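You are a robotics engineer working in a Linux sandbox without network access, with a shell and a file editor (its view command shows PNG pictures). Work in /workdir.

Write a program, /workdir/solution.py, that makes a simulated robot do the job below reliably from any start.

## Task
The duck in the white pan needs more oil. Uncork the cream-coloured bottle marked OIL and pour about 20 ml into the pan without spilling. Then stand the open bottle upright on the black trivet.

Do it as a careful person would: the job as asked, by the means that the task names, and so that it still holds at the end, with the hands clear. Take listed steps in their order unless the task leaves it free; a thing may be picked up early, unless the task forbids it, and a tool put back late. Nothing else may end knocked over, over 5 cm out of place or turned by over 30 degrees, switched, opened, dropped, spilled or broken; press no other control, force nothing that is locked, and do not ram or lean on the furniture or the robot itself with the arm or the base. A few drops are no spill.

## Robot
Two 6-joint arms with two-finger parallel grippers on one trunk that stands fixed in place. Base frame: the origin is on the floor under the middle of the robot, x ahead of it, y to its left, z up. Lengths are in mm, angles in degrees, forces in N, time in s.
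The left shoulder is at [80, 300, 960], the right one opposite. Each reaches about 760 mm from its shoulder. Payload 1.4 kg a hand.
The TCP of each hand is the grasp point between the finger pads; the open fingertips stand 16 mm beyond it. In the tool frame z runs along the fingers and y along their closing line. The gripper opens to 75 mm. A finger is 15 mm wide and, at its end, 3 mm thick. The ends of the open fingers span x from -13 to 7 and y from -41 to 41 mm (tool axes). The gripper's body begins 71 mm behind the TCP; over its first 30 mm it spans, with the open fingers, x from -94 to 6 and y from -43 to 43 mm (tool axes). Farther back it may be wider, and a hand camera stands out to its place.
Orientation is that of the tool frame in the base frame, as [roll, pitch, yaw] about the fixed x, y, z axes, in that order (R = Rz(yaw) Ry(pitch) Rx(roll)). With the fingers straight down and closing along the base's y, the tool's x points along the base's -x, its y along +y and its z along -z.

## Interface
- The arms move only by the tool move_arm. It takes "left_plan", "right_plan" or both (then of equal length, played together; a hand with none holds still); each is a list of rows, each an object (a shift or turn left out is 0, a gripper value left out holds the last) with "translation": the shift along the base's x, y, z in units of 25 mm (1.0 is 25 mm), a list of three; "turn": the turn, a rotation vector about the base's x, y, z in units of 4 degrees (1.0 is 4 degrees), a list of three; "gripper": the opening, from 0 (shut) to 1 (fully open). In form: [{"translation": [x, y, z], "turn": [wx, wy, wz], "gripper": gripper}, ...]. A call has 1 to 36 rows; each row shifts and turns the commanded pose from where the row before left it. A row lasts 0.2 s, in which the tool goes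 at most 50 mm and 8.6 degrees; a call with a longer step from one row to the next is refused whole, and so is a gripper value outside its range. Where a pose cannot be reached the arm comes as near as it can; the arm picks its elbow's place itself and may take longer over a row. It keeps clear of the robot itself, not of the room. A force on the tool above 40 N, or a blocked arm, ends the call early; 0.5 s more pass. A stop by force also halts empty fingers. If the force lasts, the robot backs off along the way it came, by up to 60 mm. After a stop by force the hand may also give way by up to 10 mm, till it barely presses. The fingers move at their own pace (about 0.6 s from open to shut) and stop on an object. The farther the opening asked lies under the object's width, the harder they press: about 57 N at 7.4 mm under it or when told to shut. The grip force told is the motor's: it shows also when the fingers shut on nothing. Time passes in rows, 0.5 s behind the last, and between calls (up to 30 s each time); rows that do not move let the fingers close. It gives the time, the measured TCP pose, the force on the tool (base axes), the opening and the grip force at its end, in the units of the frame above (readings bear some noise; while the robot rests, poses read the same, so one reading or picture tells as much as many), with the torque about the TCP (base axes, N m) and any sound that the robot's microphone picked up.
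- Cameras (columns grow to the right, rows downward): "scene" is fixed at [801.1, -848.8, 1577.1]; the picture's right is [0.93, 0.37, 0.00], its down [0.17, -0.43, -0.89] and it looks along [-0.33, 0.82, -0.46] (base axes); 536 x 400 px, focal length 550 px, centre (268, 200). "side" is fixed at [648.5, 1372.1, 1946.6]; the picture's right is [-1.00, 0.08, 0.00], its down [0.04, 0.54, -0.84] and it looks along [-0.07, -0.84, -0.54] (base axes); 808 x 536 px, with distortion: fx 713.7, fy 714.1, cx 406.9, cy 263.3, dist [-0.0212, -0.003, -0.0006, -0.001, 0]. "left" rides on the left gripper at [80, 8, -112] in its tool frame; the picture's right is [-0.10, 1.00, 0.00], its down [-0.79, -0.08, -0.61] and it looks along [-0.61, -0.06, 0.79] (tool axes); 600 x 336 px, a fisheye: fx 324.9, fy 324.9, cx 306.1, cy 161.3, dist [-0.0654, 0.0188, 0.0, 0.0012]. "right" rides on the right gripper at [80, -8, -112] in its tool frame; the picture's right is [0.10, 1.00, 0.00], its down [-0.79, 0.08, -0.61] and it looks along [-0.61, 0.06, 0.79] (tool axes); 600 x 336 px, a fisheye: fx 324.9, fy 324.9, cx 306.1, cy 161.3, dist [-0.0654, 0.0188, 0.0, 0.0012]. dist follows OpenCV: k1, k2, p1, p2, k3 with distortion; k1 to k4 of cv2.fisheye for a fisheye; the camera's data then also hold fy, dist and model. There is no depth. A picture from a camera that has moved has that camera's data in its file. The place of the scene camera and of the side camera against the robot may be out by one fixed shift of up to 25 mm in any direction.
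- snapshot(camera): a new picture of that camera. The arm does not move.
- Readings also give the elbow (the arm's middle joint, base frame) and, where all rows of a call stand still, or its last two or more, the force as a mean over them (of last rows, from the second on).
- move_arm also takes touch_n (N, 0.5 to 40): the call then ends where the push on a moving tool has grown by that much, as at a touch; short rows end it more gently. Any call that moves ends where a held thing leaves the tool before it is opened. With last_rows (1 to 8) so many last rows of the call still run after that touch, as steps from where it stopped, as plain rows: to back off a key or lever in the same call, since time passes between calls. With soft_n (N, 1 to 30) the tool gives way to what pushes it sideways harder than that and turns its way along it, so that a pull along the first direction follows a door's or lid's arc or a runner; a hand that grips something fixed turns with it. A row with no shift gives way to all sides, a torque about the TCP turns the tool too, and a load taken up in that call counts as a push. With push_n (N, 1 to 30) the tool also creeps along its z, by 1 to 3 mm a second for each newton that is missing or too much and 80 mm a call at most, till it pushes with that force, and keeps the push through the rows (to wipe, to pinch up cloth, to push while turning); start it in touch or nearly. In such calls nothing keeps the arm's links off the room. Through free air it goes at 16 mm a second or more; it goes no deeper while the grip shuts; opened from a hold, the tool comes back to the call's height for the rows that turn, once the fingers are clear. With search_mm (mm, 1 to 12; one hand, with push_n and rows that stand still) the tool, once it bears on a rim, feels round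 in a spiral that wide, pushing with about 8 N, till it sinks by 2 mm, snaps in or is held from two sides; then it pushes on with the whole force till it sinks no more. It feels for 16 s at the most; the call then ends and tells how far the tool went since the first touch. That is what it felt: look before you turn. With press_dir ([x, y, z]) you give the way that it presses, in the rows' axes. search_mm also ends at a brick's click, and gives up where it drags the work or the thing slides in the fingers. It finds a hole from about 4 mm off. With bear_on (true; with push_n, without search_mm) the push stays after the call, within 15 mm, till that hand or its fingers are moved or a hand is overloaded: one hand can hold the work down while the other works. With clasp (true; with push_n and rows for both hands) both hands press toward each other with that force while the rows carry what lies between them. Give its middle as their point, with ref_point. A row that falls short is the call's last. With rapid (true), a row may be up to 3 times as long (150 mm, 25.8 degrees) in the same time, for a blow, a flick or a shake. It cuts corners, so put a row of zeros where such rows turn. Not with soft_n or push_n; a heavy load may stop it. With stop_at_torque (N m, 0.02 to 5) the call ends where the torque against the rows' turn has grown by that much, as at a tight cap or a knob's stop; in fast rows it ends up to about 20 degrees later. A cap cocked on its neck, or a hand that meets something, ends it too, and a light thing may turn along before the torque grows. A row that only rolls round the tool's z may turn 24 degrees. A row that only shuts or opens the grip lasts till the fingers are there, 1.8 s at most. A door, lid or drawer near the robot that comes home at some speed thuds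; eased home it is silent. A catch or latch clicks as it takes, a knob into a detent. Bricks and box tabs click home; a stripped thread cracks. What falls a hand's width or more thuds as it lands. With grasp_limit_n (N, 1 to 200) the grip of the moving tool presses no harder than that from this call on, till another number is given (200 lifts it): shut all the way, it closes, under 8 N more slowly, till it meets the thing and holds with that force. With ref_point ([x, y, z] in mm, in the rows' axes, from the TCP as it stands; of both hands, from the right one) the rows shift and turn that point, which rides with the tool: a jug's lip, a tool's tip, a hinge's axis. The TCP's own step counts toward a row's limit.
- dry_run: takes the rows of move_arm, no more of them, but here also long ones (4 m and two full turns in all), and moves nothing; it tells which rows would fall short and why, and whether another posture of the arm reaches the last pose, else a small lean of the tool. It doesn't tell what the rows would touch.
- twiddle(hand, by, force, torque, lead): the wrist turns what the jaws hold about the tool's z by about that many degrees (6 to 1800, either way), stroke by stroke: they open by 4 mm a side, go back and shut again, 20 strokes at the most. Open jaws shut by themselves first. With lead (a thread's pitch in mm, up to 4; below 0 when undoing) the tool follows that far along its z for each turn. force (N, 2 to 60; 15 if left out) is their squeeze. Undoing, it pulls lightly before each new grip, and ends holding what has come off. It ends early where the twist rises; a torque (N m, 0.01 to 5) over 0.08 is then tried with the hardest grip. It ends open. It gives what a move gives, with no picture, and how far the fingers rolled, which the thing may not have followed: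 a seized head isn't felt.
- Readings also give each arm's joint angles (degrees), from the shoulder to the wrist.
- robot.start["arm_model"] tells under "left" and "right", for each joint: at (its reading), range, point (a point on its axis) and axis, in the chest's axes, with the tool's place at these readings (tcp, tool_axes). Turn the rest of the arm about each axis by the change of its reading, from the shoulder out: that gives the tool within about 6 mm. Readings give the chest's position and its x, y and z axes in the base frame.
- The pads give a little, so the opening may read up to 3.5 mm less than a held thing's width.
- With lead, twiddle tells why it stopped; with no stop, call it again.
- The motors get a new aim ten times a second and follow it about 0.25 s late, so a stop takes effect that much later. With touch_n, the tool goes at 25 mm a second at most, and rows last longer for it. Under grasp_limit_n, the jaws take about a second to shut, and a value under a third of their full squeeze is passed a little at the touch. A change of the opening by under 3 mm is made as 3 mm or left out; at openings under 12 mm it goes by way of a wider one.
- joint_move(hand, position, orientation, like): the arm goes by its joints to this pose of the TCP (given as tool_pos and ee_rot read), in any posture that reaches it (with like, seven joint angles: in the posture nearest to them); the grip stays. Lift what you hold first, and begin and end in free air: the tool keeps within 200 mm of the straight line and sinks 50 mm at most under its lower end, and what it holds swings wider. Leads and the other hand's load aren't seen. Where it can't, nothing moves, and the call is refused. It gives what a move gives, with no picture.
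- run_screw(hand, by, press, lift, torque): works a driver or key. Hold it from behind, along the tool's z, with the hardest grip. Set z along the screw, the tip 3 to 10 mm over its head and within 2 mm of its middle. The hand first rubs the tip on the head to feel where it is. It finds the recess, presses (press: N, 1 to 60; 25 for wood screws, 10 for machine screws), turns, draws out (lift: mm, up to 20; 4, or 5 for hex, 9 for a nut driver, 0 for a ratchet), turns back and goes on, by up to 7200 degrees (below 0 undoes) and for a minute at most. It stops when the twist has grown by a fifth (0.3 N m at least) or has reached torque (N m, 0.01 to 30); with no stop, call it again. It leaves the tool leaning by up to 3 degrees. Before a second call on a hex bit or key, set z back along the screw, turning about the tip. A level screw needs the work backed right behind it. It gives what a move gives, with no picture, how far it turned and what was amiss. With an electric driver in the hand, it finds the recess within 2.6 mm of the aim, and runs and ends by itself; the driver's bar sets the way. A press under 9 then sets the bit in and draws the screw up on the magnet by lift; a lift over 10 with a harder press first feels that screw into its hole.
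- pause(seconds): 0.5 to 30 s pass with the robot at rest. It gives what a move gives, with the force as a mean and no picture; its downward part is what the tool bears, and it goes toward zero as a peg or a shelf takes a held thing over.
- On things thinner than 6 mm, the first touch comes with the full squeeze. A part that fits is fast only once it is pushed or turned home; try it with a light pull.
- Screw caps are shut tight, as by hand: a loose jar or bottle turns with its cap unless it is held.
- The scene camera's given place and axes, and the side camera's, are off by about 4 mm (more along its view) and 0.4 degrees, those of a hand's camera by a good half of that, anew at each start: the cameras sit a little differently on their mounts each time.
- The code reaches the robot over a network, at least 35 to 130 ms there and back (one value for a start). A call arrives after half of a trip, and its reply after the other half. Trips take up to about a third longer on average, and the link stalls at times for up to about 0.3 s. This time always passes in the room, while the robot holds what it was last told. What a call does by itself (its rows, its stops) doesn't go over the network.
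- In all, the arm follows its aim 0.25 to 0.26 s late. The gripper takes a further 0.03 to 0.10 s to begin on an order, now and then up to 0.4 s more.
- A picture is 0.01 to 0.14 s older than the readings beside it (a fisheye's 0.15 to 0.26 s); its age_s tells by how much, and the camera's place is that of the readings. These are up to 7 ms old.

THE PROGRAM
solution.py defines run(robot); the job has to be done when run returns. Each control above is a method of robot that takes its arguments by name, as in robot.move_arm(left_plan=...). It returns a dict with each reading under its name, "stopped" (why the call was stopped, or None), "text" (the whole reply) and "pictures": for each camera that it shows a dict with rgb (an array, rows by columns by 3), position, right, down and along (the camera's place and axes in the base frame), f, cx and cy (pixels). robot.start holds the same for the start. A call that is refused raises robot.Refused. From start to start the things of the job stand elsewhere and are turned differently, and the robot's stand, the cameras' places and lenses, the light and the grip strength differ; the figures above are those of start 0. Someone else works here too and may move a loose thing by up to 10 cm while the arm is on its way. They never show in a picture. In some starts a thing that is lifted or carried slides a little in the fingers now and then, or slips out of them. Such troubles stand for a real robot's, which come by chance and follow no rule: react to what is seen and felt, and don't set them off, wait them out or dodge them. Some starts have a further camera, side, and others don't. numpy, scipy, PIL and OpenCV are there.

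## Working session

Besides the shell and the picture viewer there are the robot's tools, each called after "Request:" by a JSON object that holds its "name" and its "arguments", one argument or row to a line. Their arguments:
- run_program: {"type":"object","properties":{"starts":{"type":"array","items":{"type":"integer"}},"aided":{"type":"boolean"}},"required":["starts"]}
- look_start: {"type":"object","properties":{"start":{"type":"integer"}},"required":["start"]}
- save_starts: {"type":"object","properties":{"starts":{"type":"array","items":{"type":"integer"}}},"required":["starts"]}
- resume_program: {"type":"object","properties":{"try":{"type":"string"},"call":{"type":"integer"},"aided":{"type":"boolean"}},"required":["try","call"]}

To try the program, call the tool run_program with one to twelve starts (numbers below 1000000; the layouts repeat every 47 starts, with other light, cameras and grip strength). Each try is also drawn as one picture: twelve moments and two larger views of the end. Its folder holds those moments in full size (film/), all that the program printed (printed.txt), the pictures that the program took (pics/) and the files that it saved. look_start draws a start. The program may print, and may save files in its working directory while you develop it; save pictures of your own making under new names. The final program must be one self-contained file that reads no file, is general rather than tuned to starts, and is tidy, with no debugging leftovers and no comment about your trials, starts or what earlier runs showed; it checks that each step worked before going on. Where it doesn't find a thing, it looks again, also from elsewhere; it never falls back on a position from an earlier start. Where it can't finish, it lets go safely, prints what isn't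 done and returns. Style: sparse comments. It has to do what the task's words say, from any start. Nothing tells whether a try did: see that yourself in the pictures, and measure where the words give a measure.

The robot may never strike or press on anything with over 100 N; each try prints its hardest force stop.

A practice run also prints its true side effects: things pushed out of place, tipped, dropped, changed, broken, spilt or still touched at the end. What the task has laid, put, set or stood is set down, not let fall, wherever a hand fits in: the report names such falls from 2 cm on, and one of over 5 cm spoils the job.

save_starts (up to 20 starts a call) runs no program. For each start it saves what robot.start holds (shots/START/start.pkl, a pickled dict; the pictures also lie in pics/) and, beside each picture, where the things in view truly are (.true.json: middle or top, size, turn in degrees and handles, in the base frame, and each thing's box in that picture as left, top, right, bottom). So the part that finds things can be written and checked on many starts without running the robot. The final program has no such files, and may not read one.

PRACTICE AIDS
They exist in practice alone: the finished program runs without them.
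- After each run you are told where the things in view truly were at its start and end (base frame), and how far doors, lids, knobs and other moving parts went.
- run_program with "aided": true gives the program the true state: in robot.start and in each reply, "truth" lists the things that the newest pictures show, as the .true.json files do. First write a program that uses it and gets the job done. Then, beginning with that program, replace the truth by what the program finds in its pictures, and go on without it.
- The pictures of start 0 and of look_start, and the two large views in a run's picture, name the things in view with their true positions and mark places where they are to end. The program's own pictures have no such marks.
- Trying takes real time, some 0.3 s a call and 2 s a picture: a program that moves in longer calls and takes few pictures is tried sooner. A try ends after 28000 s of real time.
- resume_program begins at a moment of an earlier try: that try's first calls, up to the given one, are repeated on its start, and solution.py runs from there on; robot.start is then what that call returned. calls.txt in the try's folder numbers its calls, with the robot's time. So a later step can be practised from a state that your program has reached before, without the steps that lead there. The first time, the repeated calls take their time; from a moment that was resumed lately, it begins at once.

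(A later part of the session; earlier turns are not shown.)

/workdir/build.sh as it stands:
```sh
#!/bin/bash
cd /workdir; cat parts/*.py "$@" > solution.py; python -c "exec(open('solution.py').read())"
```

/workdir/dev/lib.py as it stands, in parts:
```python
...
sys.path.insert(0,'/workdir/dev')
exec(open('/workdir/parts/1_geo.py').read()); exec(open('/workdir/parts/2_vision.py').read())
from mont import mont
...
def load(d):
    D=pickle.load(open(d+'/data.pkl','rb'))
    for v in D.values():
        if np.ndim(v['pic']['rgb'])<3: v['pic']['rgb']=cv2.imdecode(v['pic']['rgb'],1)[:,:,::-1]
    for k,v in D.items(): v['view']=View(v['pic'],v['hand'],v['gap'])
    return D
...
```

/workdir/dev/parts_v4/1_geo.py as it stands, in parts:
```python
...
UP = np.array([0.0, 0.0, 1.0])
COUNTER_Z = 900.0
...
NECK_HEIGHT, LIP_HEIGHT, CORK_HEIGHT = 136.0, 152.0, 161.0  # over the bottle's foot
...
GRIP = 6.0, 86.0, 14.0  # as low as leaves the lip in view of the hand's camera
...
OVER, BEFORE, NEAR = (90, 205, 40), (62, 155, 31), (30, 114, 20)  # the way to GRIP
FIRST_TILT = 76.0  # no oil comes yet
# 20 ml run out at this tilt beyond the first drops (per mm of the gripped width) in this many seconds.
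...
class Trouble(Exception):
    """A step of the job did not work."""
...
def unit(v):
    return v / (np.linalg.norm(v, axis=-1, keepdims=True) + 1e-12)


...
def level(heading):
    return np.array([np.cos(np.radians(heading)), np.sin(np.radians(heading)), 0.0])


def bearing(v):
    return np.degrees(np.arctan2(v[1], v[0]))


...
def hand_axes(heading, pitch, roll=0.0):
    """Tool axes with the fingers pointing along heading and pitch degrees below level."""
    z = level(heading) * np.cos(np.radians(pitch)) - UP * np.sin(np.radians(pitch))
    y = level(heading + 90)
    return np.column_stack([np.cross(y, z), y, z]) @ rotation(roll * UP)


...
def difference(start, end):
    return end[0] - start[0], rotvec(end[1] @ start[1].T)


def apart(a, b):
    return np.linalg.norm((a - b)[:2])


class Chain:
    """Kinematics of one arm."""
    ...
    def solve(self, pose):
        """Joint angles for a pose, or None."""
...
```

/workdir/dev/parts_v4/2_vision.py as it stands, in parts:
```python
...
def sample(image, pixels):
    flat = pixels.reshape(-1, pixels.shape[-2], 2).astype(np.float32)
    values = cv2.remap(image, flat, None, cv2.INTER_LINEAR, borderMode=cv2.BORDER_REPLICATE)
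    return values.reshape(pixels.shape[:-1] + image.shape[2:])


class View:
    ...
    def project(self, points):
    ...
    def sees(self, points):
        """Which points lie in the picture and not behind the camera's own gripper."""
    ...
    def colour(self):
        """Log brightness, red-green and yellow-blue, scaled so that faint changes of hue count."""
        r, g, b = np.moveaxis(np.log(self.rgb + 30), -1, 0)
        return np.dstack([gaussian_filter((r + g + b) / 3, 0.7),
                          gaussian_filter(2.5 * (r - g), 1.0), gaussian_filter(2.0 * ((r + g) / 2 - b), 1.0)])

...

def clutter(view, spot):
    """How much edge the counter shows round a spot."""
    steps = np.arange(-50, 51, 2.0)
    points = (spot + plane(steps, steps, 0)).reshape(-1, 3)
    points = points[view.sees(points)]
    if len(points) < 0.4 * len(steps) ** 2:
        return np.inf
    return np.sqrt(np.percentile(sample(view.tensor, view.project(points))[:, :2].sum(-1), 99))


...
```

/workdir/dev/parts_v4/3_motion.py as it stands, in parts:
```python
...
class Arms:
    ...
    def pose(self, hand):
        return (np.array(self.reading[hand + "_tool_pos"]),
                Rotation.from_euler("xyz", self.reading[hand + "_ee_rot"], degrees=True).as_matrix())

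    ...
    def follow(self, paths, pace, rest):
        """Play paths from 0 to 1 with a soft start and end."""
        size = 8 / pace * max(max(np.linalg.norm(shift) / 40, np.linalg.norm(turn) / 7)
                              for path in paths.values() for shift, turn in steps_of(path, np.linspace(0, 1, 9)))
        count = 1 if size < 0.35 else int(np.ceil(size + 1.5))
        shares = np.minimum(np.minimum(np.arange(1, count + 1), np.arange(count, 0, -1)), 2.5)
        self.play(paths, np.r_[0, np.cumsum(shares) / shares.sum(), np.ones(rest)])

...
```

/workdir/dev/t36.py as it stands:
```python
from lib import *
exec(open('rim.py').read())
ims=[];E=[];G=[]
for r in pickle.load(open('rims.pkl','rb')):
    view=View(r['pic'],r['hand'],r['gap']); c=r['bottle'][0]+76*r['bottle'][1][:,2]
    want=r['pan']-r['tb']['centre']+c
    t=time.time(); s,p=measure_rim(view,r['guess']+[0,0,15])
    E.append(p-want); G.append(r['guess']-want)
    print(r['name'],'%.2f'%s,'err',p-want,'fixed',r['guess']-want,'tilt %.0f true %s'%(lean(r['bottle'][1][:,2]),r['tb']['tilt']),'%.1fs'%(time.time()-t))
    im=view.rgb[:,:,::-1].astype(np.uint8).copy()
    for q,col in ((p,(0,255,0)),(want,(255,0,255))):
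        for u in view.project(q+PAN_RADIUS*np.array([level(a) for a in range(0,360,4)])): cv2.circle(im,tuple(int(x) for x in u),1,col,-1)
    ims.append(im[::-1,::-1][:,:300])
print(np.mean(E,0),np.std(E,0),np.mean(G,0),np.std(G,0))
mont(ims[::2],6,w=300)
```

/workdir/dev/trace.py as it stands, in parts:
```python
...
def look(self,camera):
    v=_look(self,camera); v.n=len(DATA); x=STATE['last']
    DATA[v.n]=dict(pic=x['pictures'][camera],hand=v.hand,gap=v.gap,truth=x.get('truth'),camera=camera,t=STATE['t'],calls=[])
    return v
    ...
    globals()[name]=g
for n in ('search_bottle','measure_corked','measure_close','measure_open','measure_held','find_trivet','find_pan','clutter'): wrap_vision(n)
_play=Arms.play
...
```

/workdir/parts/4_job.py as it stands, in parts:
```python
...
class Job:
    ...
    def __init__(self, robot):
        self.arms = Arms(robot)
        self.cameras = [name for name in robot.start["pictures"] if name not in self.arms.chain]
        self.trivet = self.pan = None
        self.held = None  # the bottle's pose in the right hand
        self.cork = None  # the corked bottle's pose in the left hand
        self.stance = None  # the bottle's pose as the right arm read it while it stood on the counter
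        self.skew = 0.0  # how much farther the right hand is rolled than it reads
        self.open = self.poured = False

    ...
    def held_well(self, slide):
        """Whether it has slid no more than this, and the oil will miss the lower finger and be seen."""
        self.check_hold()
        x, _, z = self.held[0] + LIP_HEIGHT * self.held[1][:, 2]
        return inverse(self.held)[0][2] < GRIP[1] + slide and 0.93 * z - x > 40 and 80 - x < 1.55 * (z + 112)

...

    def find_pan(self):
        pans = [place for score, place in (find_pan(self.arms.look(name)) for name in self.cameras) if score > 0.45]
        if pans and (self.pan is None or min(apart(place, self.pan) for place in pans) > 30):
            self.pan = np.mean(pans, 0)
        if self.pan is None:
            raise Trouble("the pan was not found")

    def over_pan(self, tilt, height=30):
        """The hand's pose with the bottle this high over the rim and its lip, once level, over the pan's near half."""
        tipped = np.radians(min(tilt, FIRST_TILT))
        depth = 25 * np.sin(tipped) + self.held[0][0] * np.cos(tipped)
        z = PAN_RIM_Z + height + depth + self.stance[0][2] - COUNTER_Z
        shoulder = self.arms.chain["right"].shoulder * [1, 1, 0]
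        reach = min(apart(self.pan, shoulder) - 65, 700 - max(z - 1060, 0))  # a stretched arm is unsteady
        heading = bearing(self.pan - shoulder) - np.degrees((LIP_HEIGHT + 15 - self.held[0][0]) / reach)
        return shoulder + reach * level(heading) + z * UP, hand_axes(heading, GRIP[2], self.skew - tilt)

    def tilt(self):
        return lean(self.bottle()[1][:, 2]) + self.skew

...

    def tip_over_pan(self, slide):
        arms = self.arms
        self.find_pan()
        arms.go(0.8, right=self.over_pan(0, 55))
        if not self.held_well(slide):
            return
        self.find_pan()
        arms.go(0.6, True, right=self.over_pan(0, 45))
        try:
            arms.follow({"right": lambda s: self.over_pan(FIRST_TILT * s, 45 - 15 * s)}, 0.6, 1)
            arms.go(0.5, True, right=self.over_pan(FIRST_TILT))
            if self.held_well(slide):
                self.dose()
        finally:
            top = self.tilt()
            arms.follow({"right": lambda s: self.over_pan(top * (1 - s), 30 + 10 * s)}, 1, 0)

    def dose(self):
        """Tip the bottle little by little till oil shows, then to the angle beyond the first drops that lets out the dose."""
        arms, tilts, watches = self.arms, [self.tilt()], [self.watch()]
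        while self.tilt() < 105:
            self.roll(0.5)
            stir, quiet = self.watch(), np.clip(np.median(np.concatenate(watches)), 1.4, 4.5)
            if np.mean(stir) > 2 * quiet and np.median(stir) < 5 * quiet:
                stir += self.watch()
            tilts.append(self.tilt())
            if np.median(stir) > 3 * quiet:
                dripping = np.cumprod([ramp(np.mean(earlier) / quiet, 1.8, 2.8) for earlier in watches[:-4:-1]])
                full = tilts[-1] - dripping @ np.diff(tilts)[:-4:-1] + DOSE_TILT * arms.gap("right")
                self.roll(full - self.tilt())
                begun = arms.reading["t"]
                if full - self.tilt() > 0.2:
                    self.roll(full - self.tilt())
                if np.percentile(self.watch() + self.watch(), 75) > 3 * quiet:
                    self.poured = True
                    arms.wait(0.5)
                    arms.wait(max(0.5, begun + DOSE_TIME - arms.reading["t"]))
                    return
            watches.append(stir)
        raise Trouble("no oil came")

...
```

View /workdir/dev/v.png

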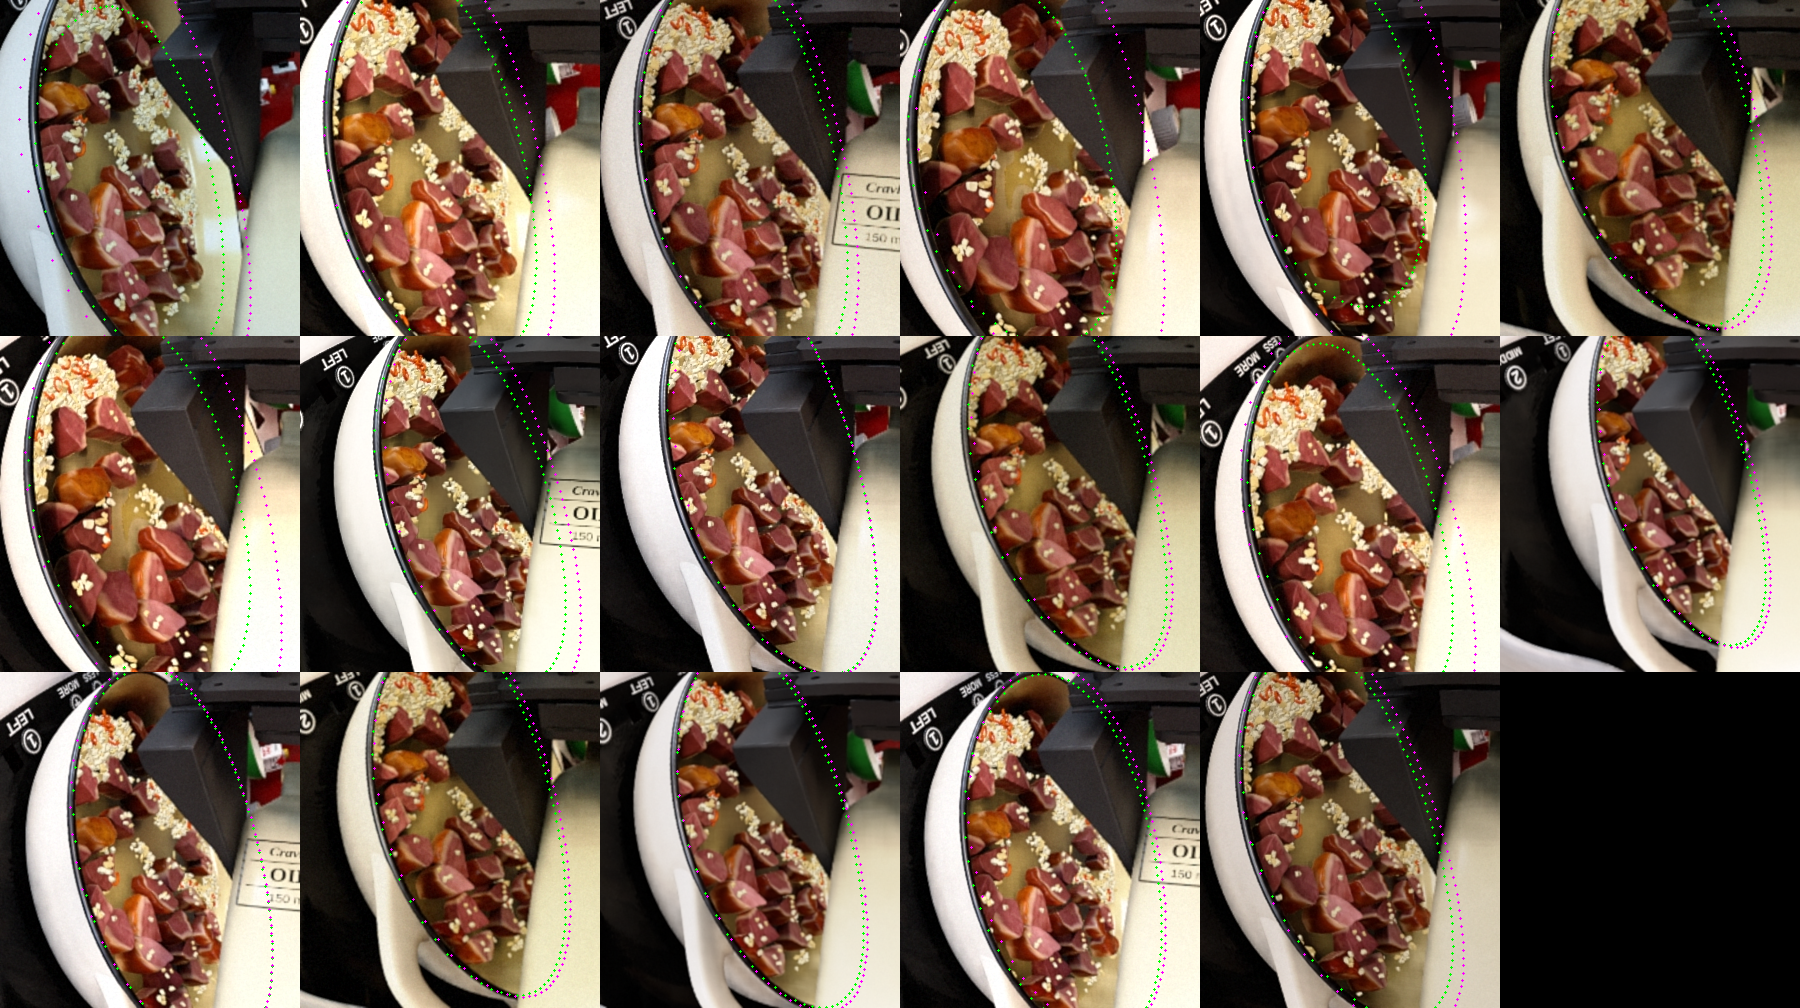

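```bash
cd /workdir/dev && cat > rim.py <<'EOF'
def measure_rim(view, guess):
    """The middle of the pan's rim from close by, where its dark edge meets the white outside."""
    spokes = np.array([level(angle) for angle in range(0, 360, 3)])
    spokes = spokes[spokes @ unit(view.eye - guess) > 0.3]
    for step, count, width in ((5, 11, 1.5), (2, 10, 0.6)):
        places = guess + step * np.array(list(product(range(-count, count + 1), repeat=3)))
        points = places[:, None] + (PAN_RADIUS + 1.5) * spokes
        edge, wall = (sample(view.colour[..., 0], view.project(points + out * (spokes - UP))) for out in (-width, width))
        seen = view.sees(points)
        score = (np.tanh(wall - edge) * seen).sum(-1) / np.maximum(seen.sum(-1), 20)
        weights = np.maximum(score - 0.95 * score.max(), 1e-9)
        guess = weights @ places / weights.sum()
    return score.max(), guess
EOF
python t36.py
```

```text
032_start0:21 0.58 err [ 7.  10.5 -8.2] fixed [0.  7.6 9.7] tilt 73 true 73 0.7s
032_start0:45 0.58 err [ 4.4  6.9 -3.3] fixed [-0.2  7.5  9.7] tilt 75 true 76 0.6s
032_start11:20 0.57 err [ 7.1  4.5 -8.1] fixed [ 3.5  6.2 -0.7] tilt 74 true 74 0.6s
032_start11:44 0.57 err [  8.4  14.3 -15.3] fixed [ 3.6  7.1 -0.3] tilt 77 true 76 0.6s
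032_start6:24 0.58 err [  6.5   7.4 -12.2] fixed [ -2.4   2.5 -22.5] tilt 75 true 73 0.6s
032_start6:48 0.56 err [ 5.3  5.7 -8.4] fixed [ -2.5   2.2 -22.7] tilt 77 true 75 0.6s
034_start15:39 0.57 err [ 16.4   8.2 -25.3] fixed [ 10.4  12.1 -22.3] tilt 76 true 77 0.6s
034_start15:69 0.55 err [ 18.4   5.4 -29.4] fixed [ 10.5  11.6 -22.2] tilt 79 true 80 0.6s
034_start7:19 0.67 err [  4.9   9.4 -14.7] fixed [  4.8  -0.3 -19.9] tilt 80 true 76 0.6s
034_start7:49 0.65 err [  7.9   8.4 -16.8] fixed [  5.6  -0.6 -19.9] tilt 82 true 79 0.6s
036_start10:38 0.53 err [ 2.6  2.5 -4.5] fixed [ 18.6  -4.5 -32.5] tilt 77 true 74 0.6s
036_start10:68 0.52 err [ 0.2  1.2 -1.4] fixed [ 18.6  -4.1 -32.1] tilt 80 true 77 0.6s
036_start15:20 0.63 err [ 11.4  14.5 -21.8] fixed [  4.5  16.9 -21.3] tilt 75 true 75 0.6s
036_start15:50 0.65 err [  8.6   6.5 -12.1] fixed [  3.6  18.7 -21.4] tilt 77 true 77 0.6s
036_start18:21 0.70 err [-2.4  0.4 -1.8] fixed [-18.5   1.2  -8.8] tilt 74 true 73 0.6s
036_start18:51 0.70 err [ 0.3 -0.8 -1.5] fixed [-17.8   0.9  -9.1] tilt 77 true 76 0.6s
036_start21:18 0.69 err [-4.8 -3.4  3.1] fixed [ -0.8 -10.4  -7.9] tilt 75 true 72 0.6s
036_start21:48 0.67 err [-5.3 -4.4  4.2] fixed [ -0.8 -10.7  -8. ] tilt 77 true 75 0.6s
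041_start10:30 0.59 err [ 1.9  2.3 -5. ] fixed [ 18.3  -5.5 -33.3] tilt 75 true 73 0.6s
041_start10:60 0.51 err [-2.4 -2.5  0.6] fixed [ 17.9  -4.8 -31. ] tilt 77 true 74 0.6s
041_start15:30 0.67 err [ 9.9  5.  -8.5] fixed [  4.6  17.6 -20.7] tilt 73 true 73 0.5s
041_start15:60 0.69 err [ 11.4   8.8 -13.6] fixed [  4.3  17.7 -20.5] tilt 75 true 75 0.6s
041_start19:29 0.51 err [ 1.1  0.8 -2.7] fixed [ -0.8 -19.1 -12.8] tilt 74 true 72 0.6s
041_start19:59 0.55 err [ 1.4  1.3 -3.1] fixed [ -0.9 -18.9 -12.8] tilt 76 true 74 0.6s
041_start20:42 0.65 err [ 3.1 -1.8 -2.5] fixed [-7.1  9.6  6.1] tilt 76 true 74 0.5s
041_start20:72 0.63 err [ 6.6  1.2 -7.1] fixed [-6.8  9.7  5.9] tilt 79 true 77 0.5s
042_start10:20 0.54 err [ 2.1  2.2 -3.4] fixed [ 19.2  -5.1 -33. ] tilt 77 true 75 0.6s
042_start10:50 0.54 err [ 2.5  2.1 -4.6] fixed [ 18.5  -4.9 -31. ] tilt 79 true 77 0.6s
042_start19:29 0.65 err [-2.7 -3.1  3.8] fixed [ -1.4 -17.1 -11.7] tilt 74 true 73 0.6s
042_start19:59 0.66 err [-2.2 -1.2  2.4] fixed [ -1.6 -17.1 -11.7] tilt 76 true 75 0.6s
042_start20:20 0.67 err [ -0.1 -10.5   6.5] fixed [-8.1  6.5  5.5] tilt 78 true 76 0.5s
042_start20:50 0.64 err [ 1.2 -8.1  4.8] fixed [-8.   7.7  6.2] tilt 81 true 79 0.6s
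042_start22:20 0.70 err [ 5.3  5.3 -6.1] fixed [ 13.3   4.3 -15. ] tilt 70 true 72 0.7s
042_start22:50 0.71 err [ 4.   0.7 -1. ] fixed [ 14.    4.1 -14.4] tilt 73 true 75 0.6s
[ 4.1  2.9 -6.4] [5.4 5.6 8.4] [  3.4   1.4 -14. ] [ 9.9 10.4 13. ]
```

```bash
cd /workdir && for r in 036_start10 037_start10 038_start10 039_start10 040_start10; do echo $r; grep -B2 -A1 "blocked" runs/$r/log.txt | grep "right [0-9]" | cut -c1-150 | head -6; done; echo; for r in runs/03[2-6]* runs/041*; do grep -B1 flicker $r/log.txt 2>/dev/null | grep "right [0-9]" | sed -n 3p | cut -c12-150 | sed "s|^|$(basename $r) |"; done
```

```text
036_start10
 204.0      right 2/0 [ 759.1 -155.1 1043.3] head 13 pitch 14.8 gap 42.6 F [3.1, 1.8, -2.3] q [ 16.  53.  54.  -2.  93. -87.]
 206.4      right 2/0 [ 757.1 -155.2 1031.4] head 13 pitch 17.0 gap 42.6 F [-1.0, -1.1, -0.4] q [ 16.  53.  54.  -0.  93. -87.]
 244.9      right 2/0 [ 756.9 -150.6 1050.1] head 13 pitch 14.5 gap 42.6 F [2.4, 0.6, -1.8] q [ 16.  53.  52.  -1.  94. -84.]
 247.3      right 2/0 [ 754.3 -149.7 1035.3] head 13 pitch 17.2 gap 42.6 F [-0.5, -0.9, -0.5] q [ 16.  53.  53.   2.  93. -84.]
037_start10
038_start10
039_start10
040_start10

032_start0  right 2/0 [ 755.5 -143.8 1021.3] head 12 pitch 9.8 gap 42.2 F [0.5, -0.7, -1.0] q [ 17.  53.  61. -14.  95. -75.]
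032_start11  right 2/0 [ 735.9 -231.5 1031.7] head 6 pitch 9.7 gap 42.6 F [-0.1, -0.3, -1.5] q [ 10.  44.  75. -20.  95. -76.]
032_start6  right 2/0 [ 733.9 -136.6 1049.5] head 13 pitch 10.3 gap 48.4 F [-3.5, -1.4, -2.8] q [ 18.  46.  66. -13.  95. -77.]
033_start1  right 2/0 [ 536.4 -211.4 1021.8] head 11 pitch 9.9 gap 48.4 F [0.3, -0.7, -0.3] q [ 18.   7. 134. -41.  97. -79.]
033_start13  right 2/0 [ 537.3 -213.3 1047.5] head 11 pitch 9.8 gap 48.6 F [0.4, 0.0, 0.2] q [ 18.   4. 132. -36.  97. -85.]
033_start14  right 2/0 [ 536.1 -218.3 1037. ] head 10 pitch 9.8 gap 42.5 F [-0.2, 0.0, -0.3] q [ 18.   4. 133. -37.  98. -82.]
033_start3  right 2/0 [ 535.8 -215.1 1033.9] head 10 pitch 9.9 gap 42.7 F [1.2, -0.4, -0.2] q [ 18.   5. 133. -38.  98. -81.]
033_start8  right 2/0 [ 537.2 -212.7 1037.9] head 11 pitch 10.0 gap 48.6 F [-0.8, -1.0, -1.0] q [ 18.   5. 132. -37.  97. -83.]
034_start15  right 2/0 [ 777.8 -264.3 1039.9] head 3 pitch 9.6 gap 48.5 F [-3.3, -0.8, -0.6] q [  7.  54.  56. -10.  94. -78.]
034_start7  right 2/0 [ 775.8 -280.1 1040.9] head 2 pitch 9.8 gap 42.8 F [0.9, -0.5, -0.9] q [  6.  53.  58. -11.  94. -82.]
035_start15  right 2/0 [ 540.  -225.4 1038.3] head 9 pitch 14.1 gap 42.7 F [3.7, 1.0, -0.4] q [ 16.   3. 128. -28.  97. -77.]
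035_start16  right 2/0 [ 539.1 -228.1 1036.9] head 9 pitch 13.8 gap 48.4 F [-1.4, -1.0, -1.0] q [ 16.   3. 130. -29.  96. -80.]
035_start17  right 2/0 [ 539.2 -228.6 1015.1] head 9 pitch 14.0 gap 42.6 F [-0.7, -0.6, -1.2] q [ 16.   6. 133. -35.  97. -84.]
036_start10  right 2/0 [ 757.9 -156.1 1050.3] head 12 pitch 14.3 gap 42.6 F [-2.0, -0.8, -1.7] q [ 16.  53.  52.  -0.  94. -80.]
036_start15  right 2/0 [ 776.2 -269.1 1041.8] head 3 pitch 14.0 gap 48.5 F [9.2, 0.9, -2.4] q [  7.  55.  50.  -1.  94. -77.]
036_start18  right 2/0 [ 731.1 -155.2 1033. ] head 12 pitch 14.4 gap 48.4 F [-3.1, -1.7, -3.0] q [ 17.  46.  68.  -9.  94. -76.]
036_start21  right 2/0 [ 743.1 -216.5 1030.2] head 7 pitch 14.1 gap 42.6 F [-3.6, -0.8, -2.0] q [ 12.  46.  68. -10.  95. -77.]
041_start10  right 3/1 [ 736.9 -162.2 1045.1] head 11 pitch 16.1 gap 42.6 F [1.2, -0.2, -1.1] q [ 16.  47.  61.  -2.  94. -76.] 
041_start15  right 2/0 [ 756.4 -272.4 1052.2] head 2 pitch 14.2 gap 42.7 F [8.9, 0.8, -1.6] q [  7.  48.  59.  -3.  95. -75.] [-1.  1. 50.]
041_start19  right 2/0 [ 739.8 -143.1 1042.2] head 13 pitch 14.0 gap 48.6 F [7.8, 1.7, -1.3] q [ 18.  48.  61.  -6.  95. -77.] 
041_start20  right 2/0 [ 719.1 -238.7 1026.4] head 6 pitch 13.9 gap 48.3 F [2.6, -0.6, 2.0] q [ 10.  40.  80. -16.  94. -78.] grep: runs/037_start10/log.txt: No such file or directory
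grep: runs/038_start10/log.txt: No such file or directory
grep: runs/039_start10/log.txt: No such file or directory
grep: runs/040_start10/log.txt: No such file or directory
```

```bash
cd /workdir && python - <<'EOF'
p='parts/4_job.py'; s=open(p).read()
old=s[s.index("    def find_pan(self):"):s.index("    def tilt(self):")]
new='''    def find_pan(self):
        pans = [place for score, place in (find_pan(self.arms.look(name)) for name in self.cameras) if score > 0.45]
        if pans and (self.pan is None or min(apart(place, self.pan) for place in pans) > 30):
            self.pan = np.mean(pans, 0)
        if self.pan is None:
            raise Trouble("the pan was not found")
        self.rim = self.pan + (self.stance[0][2] - COUNTER_Z) * UP

    def over_pan(self, tilt, spot):
        """The hand's pose with the tilted bottle at a spot's height over the rim and its lip, once level, over that spot."""
        spot, tipped = self.rim + spot, np.radians(min(tilt, FIRST_TILT))
        z = spot[2] + 25 * np.sin(tipped) + self.held[0][0] * np.cos(tipped)
        shoulder = self.arms.chain["right"].shoulder * [1, 1, 0]
        heading, pitch = bearing(spot - shoulder), GRIP[2] - 4
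        reach = min(apart(spot, shoulder), 728 - max(z - 1050, 0))  # a stretched arm is unsteady
        lip = hand_axes(heading - 8, pitch, -90) @ (self.held[0] + LIP_HEIGHT * self.held[1][:, 2])
        return shoulder + reach * level(heading) - lip * [1, 1, 0] + z * UP, hand_axes(heading - 8, pitch, self.skew - tilt)

'''
s=s.replace(old,new)
old=s[s.index("    def tip_over_pan(self, slide):"):s.index("    def dose(self):")]
new='''    def tip_over_pan(self, slide):
        arms = self.arms
        self.find_pan()
        arms.go(0.8, right=self.over_pan(0, NEAR_SIDE + 10 * UP))
        if not self.held_well(slide):
            return
        self.find_pan()
        arms.go(0.6, right=self.over_pan(0, NEAR_SIDE))
        spot = NEAR_SIDE
        try:
            arms.follow({"right": lambda s: self.over_pan(FIRST_TILT * s, NEAR_SIDE)}, 0.6, 2)
            if not self.held_well(slide):
                return
            score, rim = measure_rim(arms.look("right"), self.rim)
            self.rim, spot = rim if score > 0.35 else self.rim, BARE_SPOT
            for above in (20, 8, 0):  # coming from above, the joints' friction helps to carry the arm
                place, axes = self.over_pan(FIRST_TILT, spot + above * UP)
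                shift, turn = difference(arms.pose("right"), (place, axes))
                arms.shift(0.4, 1, right=(shift - np.clip(shift[2], 0, 8) * UP, turn))
            if self.held_well(slide):
                self.dose()
        finally:
            top = self.tilt()
            arms.follow({"right": lambda s: self.over_pan(top * (1 - s), spot + s * s * (NEAR_SIDE - spot))}, 1, 0)

'''
s=s.replace(old,new)
s=s.replace('''        self.trivet = self.pan = None
''','''        self.trivet = self.pan = None
        self.rim = None  # the middle of the pan's rim in the right arm's readings
''')
open(p,'w').write(s)
p='parts/1_geo.py'; s=open(p).read()
s=s.replace('''FIRST_TILT = 76.0''','''# From the middle of the pan's rim: where the hand's camera has the rim in view, and where the oil falls beside the duck.
NEAR_SIDE, BARE_SPOT = np.array([-70.0, -55, 50]), np.array([-15.0, 35, 25])
FIRST_TILT = 76.0''')
open(p,'w').write(s)
p='parts/2_vision.py'; s=open(p).read()
s=s.replace("def clutter(view, spot):",open('dev/rim.py').read()+"\n\ndef clutter(view, spot):")
open(p,'w').write(s)
p='dev/trace.py'; s=open(p).read()
s=s.replace("'find_pan','clutter')","'find_pan','clutter','measure_rim')")
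open(p,'w').write(s)
EOF
cd dev; cat > t32.py <<'EOF'
from lib import *
S=pickle.load(open('/workdir/shots/0/start.pkl','rb'))
c=Chain(S,'right')
lip=np.array([-66,0,-11.])
for z in (1020,1040,1060,1080):
  for pitch in (10,7):
    out=[]
    for d in (700,710,720,730,740,750):
        R=hand_axes(20-8,pitch,-88); p=c.shoulder*[1,1,0]+d*level(20)-R@lip; p[2]=z
        q=c.solve((p,R)); out.append('-' if q is None else '%d:%.0f/%.0f/%.0f'%(d,q[1],q[2],q[3]))
    print(z,pitch,out)
print(q, c.solve((p-30*level(20),R)))
EOF
python t32.py
```

```text
1020 10 ['700:52/66/-17', '710:55/61/-15', '720:58/55/-12', '730:61/48/-9', '740:65/40/-5', '750:72/27/1']
1020 7 ['700:52/68/-23', '710:55/63/-21', '720:58/57/-18', '730:61/51/-15', '740:65/44/-12', '750:70/33/-6']
1040 10 ['700:51/63/-14', '710:54/58/-11', '720:57/52/-8', '730:61/45/-5', '740:66/35/-0', '-']
1040 7 ['700:51/66/-19', '710:54/61/-17', '720:57/55/-14', '730:60/48/-11', '740:64/40/-7', '750:71/27/-1']
1060 10 ['700:50/60/-10', '710:53/54/-7', '720:56/48/-4', '730:61/40/-0', '740:67/27/6', '-']
1060 7 ['700:50/63/-16', '710:53/58/-13', '720:56/52/-11', '730:60/44/-7', '740:65/35/-2', '-']
1080 10 ['700:49/56/-6', '710:53/50/-3', '720:57/43/0', '730:62/33/5', '-', '-']
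1080 7 ['700:49/60/-12', '710:52/54/-9', '720:56/47/-6', '730:60/39/-2', '740:67/26/4', '-']
None [ 20.   55.8  47.5  -6.2  97.9 -87. ]
```

```bash
cd /workdir && ./build.sh dev/trace.py
```

```text
(no output)
```

Request:
{"name": "run_program", "arguments": {
  "starts": [4,25,10,31,20,8],
  "aided": true
}}

```text
start 4: the program ran to its end; ended at 206 s after 303 calls; force stops 1, the hardest at 40 N; side effects: none; picture: runs/046_start4/film.png
truly, at the start (base frame, mm): oil bottle middle [451.0, -75.0, 976.0], turned 77.0 degrees; shallow casserole pan middle [770.0, 40.0, 934.0], turned -90.0 degrees; trivet top [476.0, 121.0, 918.0], turned 66.0 degrees; trivet middle [476.0, 121.0, 909.0], turned 66.0 degrees; hob power key middle [624.0, 160.0, 905.0], slid to -0.0 (shut 0.0, open 2.0); minus key middle [624.0, 115.0, 905.0], slid to -0.0 (shut 0.0, open 2.0); cork stopper middle [451.0, -75.0, 1055.0], turned 77.0 degrees; plus key middle [624.0, 75.0, 905.0], slid to -0.0 (shut 0.0, open 2.0); duck piece middle [668.0, 104.0, 924.0], turned -90.0 degrees; duck piece middle [698.0, 143.0, 924.0], turned -90.0 degrees; slotted turner middle [758.0, 367.0, 916.0], turned -2.0 degrees; duck piece middle [691.0, 106.0, 920.0], turned -90.0 degrees
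truly, at the end (base frame, mm): oil bottle middle [483.0, 132.0, 994.0], turned 135.0 degrees; shallow casserole pan middle [770.0, 40.0, 934.0], turned -90.0 degrees; trivet top [476.0, 121.0, 918.0], turned 66.0 degrees; trivet middle [476.0, 121.0, 909.0], turned 66.0 degrees; cork stopper middle [504.0, 331.0, 913.0], turned -86.0 degrees; plus key middle [624.0, 75.0, 905.0], slid to -0.0 (shut 0.0, open 2.0); minus key middle [624.0, 115.0, 905.0], slid to -0.0 (shut 0.0, open 2.0); left zone key middle [624.0, 10.0, 905.0], slid to -0.0 (shut 0.0, open 2.0); hob power key middle [624.0, 160.0, 905.0], slid to -0.0 (shut 0.0, open 2.0); middle zone key middle [624.0, -45.0, 905.0], slid to -0.0 (shut 0.0, open 2.0); duck piece middle [668.0, 104.0, 924.0], turned -91.0 degrees; duck piece middle [665.0, 14.0, 921.0], turned -90.0 degrees; duck piece middle [685.0, 43.0, 919.0], turned -90.0 degrees; duck piece middle [691.0, 106.0, 920.0], turned -90.0 degrees; right zone key middle [624.0, -100.0, 905.0], slid to -0.0 (shut 0.0, open 2.0); duck piece middle [680.0, -40.0, 921.0], turned -90.0 degrees
truly, parts that move: hob power key slides from 0 (shut) to 2 (open) mm: -0 at the start, -0 to -0 on the way, -0 at the end; minus key slides from 0 (shut) to 2 (open) mm: -0 at the start, -0 to -0 on the way, -0 at the end; plus key slides from 0 (shut) to 2 (open) mm: -0 at the start, -0 to -0 on the way, -0 at the end; right zone key slides from 0 (shut) to 2 (open) mm: -0 at the start, -0 to -0 on the way, -0 at the end; middle zone key slides from 0 (shut) to 2 (open) mm: -0 at the start, -0 to -0 on the way, -0 at the end; left zone key slides from 0 (shut) to 2 (open) mm: -0 at the start, -0 to -0 on the way, -0 at the end; top pan drawer unit pan drawer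 slides from 0 (shut) to 635 (open) mm: 0 at the start, 0 to 0 on the way, 0 at the end; top drawer unit drawer slides from 0 (shut) to 635 (open) mm: 0 at the start, 0 to 0 on the way, 0 at the end

start 25: the program ran to its end; ended at 260 s after 397 calls; force stops 0; side effects: none; picture: runs/046_start25/film.png
truly, at the start (base frame, mm): oil bottle middle [422.0, -93.0, 976.0], turned 178.0 degrees; shallow casserole pan middle [770.0, -10.0, 934.0], turned -90.0 degrees; trivet top [409.0, 249.0, 918.0], turned -106.0 degrees; trivet middle [409.0, 249.0, 909.0], turned -106.0 degrees; hob power key middle [624.0, 110.0, 905.0], slid to -0.0 (shut 0.0, open 2.0); cork stopper middle [422.0, -93.0, 1055.0], turned 178.0 degrees; minus key middle [624.0, 65.0, 905.0], slid to -0.0 (shut 0.0, open 2.0); slotted turner middle [758.0, 317.0, 916.0], turned -2.0 degrees; plus key middle [624.0, 25.0, 905.0], slid to -0.0 (shut 0.0, open 2.0); top drawer unit drawer middle [640.0, 450.0, 777.0], slid to 0.0 (shut 0.0, open 635.0)
truly, at the end (base frame, mm): oil bottle middle [408.0, 235.0, 994.0], turned -122.0 degrees; shallow casserole pan middle [770.0, -10.0, 934.0], turned -90.0 degrees; trivet top [409.0, 249.0, 918.0], turned -107.0 degrees; trivet middle [409.0, 249.0, 909.0], turned -107.0 degrees; cork stopper middle [437.0, 454.0, 913.0], turned 23.0 degrees; hob power key middle [624.0, 110.0, 905.0], slid to -0.0 (shut 0.0, open 2.0); minus key middle [624.0, 65.0, 905.0], slid to -0.0 (shut 0.0, open 2.0); plus key middle [624.0, 25.0, 905.0], slid to -0.0 (shut 0.0, open 2.0); duck piece middle [668.0, 53.0, 924.0], turned -97.0 degrees; duck piece middle [681.0, 174.0, 909.0], turned -97.0 degrees; left zone key middle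 [624.0, -40.0, 905.0], slid to -0.0 (shut 0.0, open 2.0); duck piece middle [698.0, 93.0, 924.0], turned -91.0 degrees; duck piece middle [685.0, -7.0, 919.0], turned -90.0 degrees; duck piece middle [710.0, 69.0, 920.0], turned -86.0 degrees; duck piece middle [665.0, -36.0, 921.0], turned -90.0 degrees; duck piece middle [729.0, 102.0, 925.0], turned -90.0 degrees
truly, parts that move: hob power key slides from 0 (shut) to 2 (open) mm: -0 at the start, -0 to -0 on the way, -0 at the end; minus key slides from 0 (shut) to 2 (open) mm: -0 at the start, -0 to -0 on the way, -0 at the end; plus key slides from 0 (shut) to 2 (open) mm: -0 at the start, -0 to -0 on the way, -0 at the end; top drawer unit drawer slides from 0 (shut) to 635 (open) mm: 0 at the start, 0 to 0 on the way, 0 at the end; right zone key slides from 0 (shut) to 2 (open) mm: -0 at the start, -0 to -0 on the way, -0 at the end; middle zone key slides from 0 (shut) to 2 (open) mm: -0 at the start, -0 to -0 on the way, -0 at the end; left zone key slides from 0 (shut) to 2 (open) mm: -0 at the start, -0 to -0 on the way, -0 at the end

start 10: the program ran to its end; ended at 224 s after 339 calls; force stops 0; side effects: none; picture: runs/046_start10/film.png
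truly, at the start (base frame, mm): oil bottle middle [514.0, -119.0, 976.0], turned 45.0 degrees; shallow casserole pan middle [770.0, -60.0, 934.0], turned -90.0 degrees; trivet top [430.0, 80.0, 918.0], turned -90.0 degrees; trivet middle [430.0, 80.0, 909.0], turned -90.0 degrees; hob power key middle [624.0, 60.0, 905.0], slid to -0.0 (shut 0.0, open 2.0); cork stopper middle [514.0, -119.0, 1055.0], turned 45.0 degrees; top drawer unit drawer middle [640.0, 400.0, 777.0], slid to 0.0 (shut 0.0, open 635.0); slotted turner middle [758.0, 267.0, 916.0], turned -2.0 degrees; steel mixing bowl middle [715.0, 450.0, 950.0], turned -90.0 degrees; minus key middle [624.0, 15.0, 905.0], slid to -0.0 (shut 0.0, open 2.0)
truly, at the end (base frame, mm): oil bottle middle [440.0, 63.0, 994.0], turned 47.0 degrees; shallow casserole pan middle [770.0, -60.0, 934.0], turned -90.0 degrees; trivet top [430.0, 80.0, 918.0], turned -90.0 degrees; trivet middle [430.0, 80.0, 909.0], turned -90.0 degrees; cork stopper middle [446.0, 276.0, 913.0], turned 178.0 degrees; plus key middle [624.0, -25.0, 905.0], slid to -0.0 (shut 0.0, open 2.0); minus key middle [624.0, 15.0, 905.0], slid to -0.0 (shut 0.0, open 2.0); hob power key middle [624.0, 60.0, 905.0], slid to -0.0 (shut 0.0, open 2.0); left zone key middle [624.0, -90.0, 905.0], slid to -0.0 (shut 0.0, open 2.0); middle zone key middle [624.0, -145.0, 905.0], slid to -0.0 (shut 0.0, open 2.0); duck piece middle [669.0, -114.0, 926.0], turned -68.0 degrees; right zone key middle [624.0, -200.0, 905.0], slid to -0.0 (shut 0.0, open 2.0); duck piece middle [686.0, -83.0, 924.0], turned -45.0 degrees; duck piece middle [698.0, 43.0, 924.0], turned -94.0 degrees; duck piece middle [680.0, -140.0, 921.0], turned -90.0 degrees; duck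 piece middle [706.0, 20.0, 922.0], turned -98.0 degrees
truly, parts that move: hob power key slides from 0 (shut) to 2 (open) mm: -0 at the start, -0 to -0 on the way, -0 at the end; top drawer unit drawer slides from 0 (shut) to 635 (open) mm: 0 at the start, 0 to 0 on the way, 0 at the end; minus key slides from 0 (shut) to 2 (open) mm: -0 at the start, -0 to -0 on the way, -0 at the end; right zone key slides from 0 (shut) to 2 (open) mm: -0 at the start, -0 to -0 on the way, -0 at the end; middle zone key slides from 0 (shut) to 2 (open) mm: -0 at the start, -0 to -0 on the way, -0 at the end; left zone key slides from 0 (shut) to 2 (open) mm: -0 at the start, -0 to -0 on the way, -0 at the end; plus key slides from 0 (shut) to 2 (open) mm: -0 at the start, -0 to -0 on the way, -0 at the end

start 31: the program ran to its end; ended at 229 s after 357 calls; force stops 0; side effects: none; picture: runs/046_start31/film.png
truly, at the start (base frame, mm): oil bottle middle [501.0, -173.0, 976.0], turned 82.0 degrees; shallow casserole pan middle [820.0, -210.0, 934.0], turned -90.0 degrees; trivet top [472.0, -9.0, 918.0], turned 147.0 degrees; cork stopper middle [501.0, -173.0, 1055.0], turned 82.0 degrees; trivet middle [472.0, -9.0, 909.0], turned 147.0 degrees; middle zone key middle [674.0, -295.0, 905.0], slid to -0.0 (shut 0.0, open 2.0); right zone key middle [674.0, -350.0, 905.0], slid to -0.0 (shut 0.0, open 2.0); left zone key middle [674.0, -240.0, 905.0], slid to -0.0 (shut 0.0, open 2.0); plus key middle [674.0, -175.0, 905.0], slid to -0.0 (shut 0.0, open 2.0); top drawer unit drawer middle [690.0, 250.0, 777.0], slid to 0.0 (shut 0.0, open 635.0); minus key middle [674.0, -135.0, 905.0], slid to -0.0 (shut 0.0, open 2.0); duck piece middle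 [715.0, -236.0, 921.0], turned -90.0 degrees; top pan drawer unit pan drawer middle [689.0, -450.0, 776.0], slid to 0.0 (shut 0.0, open 635.0); hob power key middle [674.0, -90.0, 905.0], slid to -0.0 (shut 0.0, open 2.0); duck piece middle [730.0, -290.0, 921.0], turned -90.0 degrees; duck piece middle [735.0, -207.0, 919.0], turned -90.0 degrees
truly, at the end (base frame, mm): oil bottle middle [470.0, -13.0, 994.0], turned 129.0 degrees; shallow casserole pan middle [820.0, -210.0, 934.0], turned -90.0 degrees; trivet top [472.0, -9.0, 918.0], turned 147.0 degrees; trivet middle [472.0, -9.0, 909.0], turned 147.0 degrees; cork stopper middle [483.0, 195.0, 913.0], turned -101.0 degrees; hob power key middle [674.0, -90.0, 905.0], slid to -0.0 (shut 0.0, open 2.0); minus key middle [674.0, -135.0, 905.0], slid to -0.0 (shut 0.0, open 2.0); plus key middle [674.0, -175.0, 905.0], slid to -0.0 (shut 0.0, open 2.0); duck piece middle [719.0, -146.0, 924.0], turned -90.0 degrees; left zone key middle [674.0, -240.0, 905.0], slid to -0.0 (shut 0.0, open 2.0); duck piece middle [741.0, -143.0, 920.0], turned -90.0 degrees; duck piece middle [748.0, -107.0, 924.0], turned -91.0 degrees; duck piece middle [715.0, -236.0, 921.0], turned -90.0 degrees; duck piece middle [735.0, -207.0, 919.0], turned -90.0 degrees; middle zone key middle [674.0, -295.0, 905.0], slid to -0.0 (shut 0.0, open 2.0); duck piece middle [757.0, -131.0, 920.0], turned -90.0 degrees
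truly, parts that move: middle zone key slides from 0 (shut) to 2 (open) mm: -0 at the start, -0 to -0 on the way, -0 at the end; right zone key slides from 0 (shut) to 2 (open) mm: -0 at the start, -0 to -0 on the way, -0 at the end; left zone key slides from 0 (shut) to 2 (open) mm: -0 at the start, -0 to -0 on the way, -0 at the end; plus key slides from 0 (shut) to 2 (open) mm: -0 at the start, -0 to -0 on the way, -0 at the end; top drawer unit drawer slides from 0 (shut) to 635 (open) mm: 0 at the start, 0 to 0 on the way, 0 at the end; minus key slides from 0 (shut) to 2 (open) mm: -0 at the start, -0 to -0 on the way, -0 at the end; top pan drawer unit pan drawer slides from 0 (shut) to 635 (open) mm: 0 at the start, 0 to 0 on the way, 0 at the end; hob power key slides from 0 (shut) to 2 (open) mm: -0 at the start, -0 to -0 on the way, -0 at the end

start 20: the program ran to its end; ended at 185 s after 292 calls; force stops 0; side effects: none; picture: runs/046_start20/film.png
truly, at the start (base frame, mm): oil bottle middle [399.0, -190.0, 976.0], turned -111.0 degrees; shallow casserole pan middle [770.0, -160.0, 934.0], turned -90.0 degrees; trivet top [448.0, 140.0, 918.0], turned -170.0 degrees; trivet middle [448.0, 140.0, 909.0], turned -170.0 degrees; cork stopper middle [399.0, -190.0, 1055.0], turned -111.0 degrees; top drawer unit drawer middle [640.0, 300.0, 777.0], slid to 0.0 (shut 0.0, open 635.0); steel mixing bowl middle [715.0, 350.0, 950.0], turned -90.0 degrees; right zone key middle [624.0, -300.0, 905.0], slid to -0.0 (shut 0.0, open 2.0)
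truly, at the end (base frame, mm): oil bottle middle [425.0, 150.0, 994.0], turned -35.0 degrees; shallow casserole pan middle [770.0, -160.0, 934.0], turned -90.0 degrees; trivet top [448.0, 140.0, 918.0], turned -170.0 degrees; trivet middle [448.0, 140.0, 909.0], turned -170.0 degrees; cork stopper middle [448.0, 340.0, 913.0], turned 94.0 degrees; hob power key middle [624.0, -40.0, 905.0], slid to -0.0 (shut 0.0, open 2.0); minus key middle [624.0, -85.0, 905.0], slid to -0.0 (shut 0.0, open 2.0); plus key middle [624.0, -125.0, 905.0], slid to -0.0 (shut 0.0, open 2.0); duck piece middle [668.0, -96.0, 924.0], turned -90.0 degrees; duck piece middle [698.0, -57.0, 924.0], turned -91.0 degrees; slotted turner middle [758.0, 167.0, 916.0], turned -2.0 degrees; duck piece middle [691.0, -94.0, 920.0], turned -90.0 degrees; duck piece middle [706.0, -84.0, 920.0], turned -90.0 degrees; left zone key middle [624.0, -190.0, 905.0], slid to -0.0 (shut 0.0, open 2.0); duck piece middle [729.0, -48.0, 925.0], turned -90.0 degrees
truly, parts that move: top drawer unit drawer slides from 0 (shut) to 635 (open) mm: 0 at the start, 0 to 0 on the way, 0 at the end; right zone key slides from 0 (shut) to 2 (open) mm: -0 at the start, -0 to -0 on the way, -0 at the end; middle zone key slides from 0 (shut) to 2 (open) mm: -0 at the start, -0 to -0 on the way, -0 at the end; left zone key slides from 0 (shut) to 2 (open) mm: -0 at the start, -0 to -0 on the way, -0 at the end; plus key slides from 0 (shut) to 2 (open) mm: -0 at the start, -0 to -0 on the way, -0 at the end; minus key slides from 0 (shut) to 2 (open) mm: -0 at the start, -0 to -0 on the way, -0 at the end; hob power key slides from 0 (shut) to 2 (open) mm: -0 at the start, -0 to -0 on the way, -0 at the end

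start 8: the program ran to its end; ended at 188 s after 281 calls; force stops 0; side effects: none; picture: runs/046_start8/film.png
truly, at the start (base frame, mm): oil bottle middle [489.0, -33.0, 976.0], turned -16.0 degrees; shallow casserole pan middle [770.0, 40.0, 934.0], turned -90.0 degrees; trivet top [444.0, 206.0, 918.0], turned 116.0 degrees; trivet middle [444.0, 206.0, 909.0], turned 116.0 degrees; hob power key middle [624.0, 160.0, 905.0], slid to -0.0 (shut 0.0, open 2.0); cork stopper middle [489.0, -33.0, 1055.0], turned -16.0 degrees; minus key middle [624.0, 115.0, 905.0], slid to -0.0 (shut 0.0, open 2.0); plus key middle [624.0, 75.0, 905.0], slid to -0.0 (shut 0.0, open 2.0); duck piece middle [668.0, 104.0, 924.0], turned -90.0 degrees; duck piece middle [698.0, 143.0, 924.0], turned -90.0 degrees; slotted turner middle [758.0, 367.0, 916.0], turned -2.0 degrees; duck piece middle [691.0, 106.0, 920.0], turned -90.0 degrees; left zone key middle [624.0, 10.0, 905.0], slid to -0.0 (shut 0.0, open 2.0)
truly, at the end (base frame, mm): oil bottle middle [447.0, 210.0, 994.0], turned -36.0 degrees; shallow casserole pan middle [770.0, 40.0, 934.0], turned -90.0 degrees; trivet top [444.0, 206.0, 918.0], turned 116.0 degrees; trivet middle [444.0, 206.0, 909.0], turned 116.0 degrees; cork stopper middle [466.0, 419.0, 913.0], turned 108.0 degrees; minus key middle [624.0, 115.0, 905.0], slid to -0.0 (shut 0.0, open 2.0); hob power key middle [624.0, 160.0, 905.0], slid to -0.0 (shut 0.0, open 2.0); plus key middle [624.0, 75.0, 905.0], slid to -0.0 (shut 0.0, open 2.0); left zone key middle [624.0, 10.0, 905.0], slid to -0.0 (shut 0.0, open 2.0); duck piece middle [668.0, 104.0, 924.0], turned -90.0 degrees; duck piece middle [665.0, 14.0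, 921.0], turned -90.0 degrees; duck piece middle [691.0, 106.0, 920.0], turned -90.0 degrees; middle zone key middle [624.0, -45.0, 905.0], slid to -0.0 (shut 0.0, open 2.0); duck piece middle [685.0, 43.0, 919.0], turned -90.0 degrees; duck piece middle [698.0, 143.0, 924.0], turned -91.0 degrees; duck piece middle [706.0, 116.0, 920.0], turned -90.0 degrees
truly, parts that move: hob power key slides from 0 (shut) to 2 (open) mm: -0 at the start, -0 to -0 on the way, -0 at the end; minus key slides from 0 (shut) to 2 (open) mm: -0 at the start, -0 to -0 on the way, -0 at the end; plus key slides from 0 (shut) to 2 (open) mm: -0 at the start, -0 to -0 on the way, -0 at the end; left zone key slides from 0 (shut) to 2 (open) mm: -0 at the start, -0 to -0 on the way, -0 at the end; right zone key slides from 0 (shut) to 2 (open) mm: -0 at the start, -0 to -0 on the way, -0 at the end; middle zone key slides from 0 (shut) to 2 (open) mm: -0 at the start, -0 to -0 on the way, -0 at the end; top pan drawer unit pan drawer slides from 0 (shut) to 635 (open) mm: 0 at the start, 0 to 0 on the way, 0 at the end; top drawer unit drawer slides from 0 (shut) to 635 (open) mm: 0 at the start, 0 to 0 on the way, 0 at the end
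```

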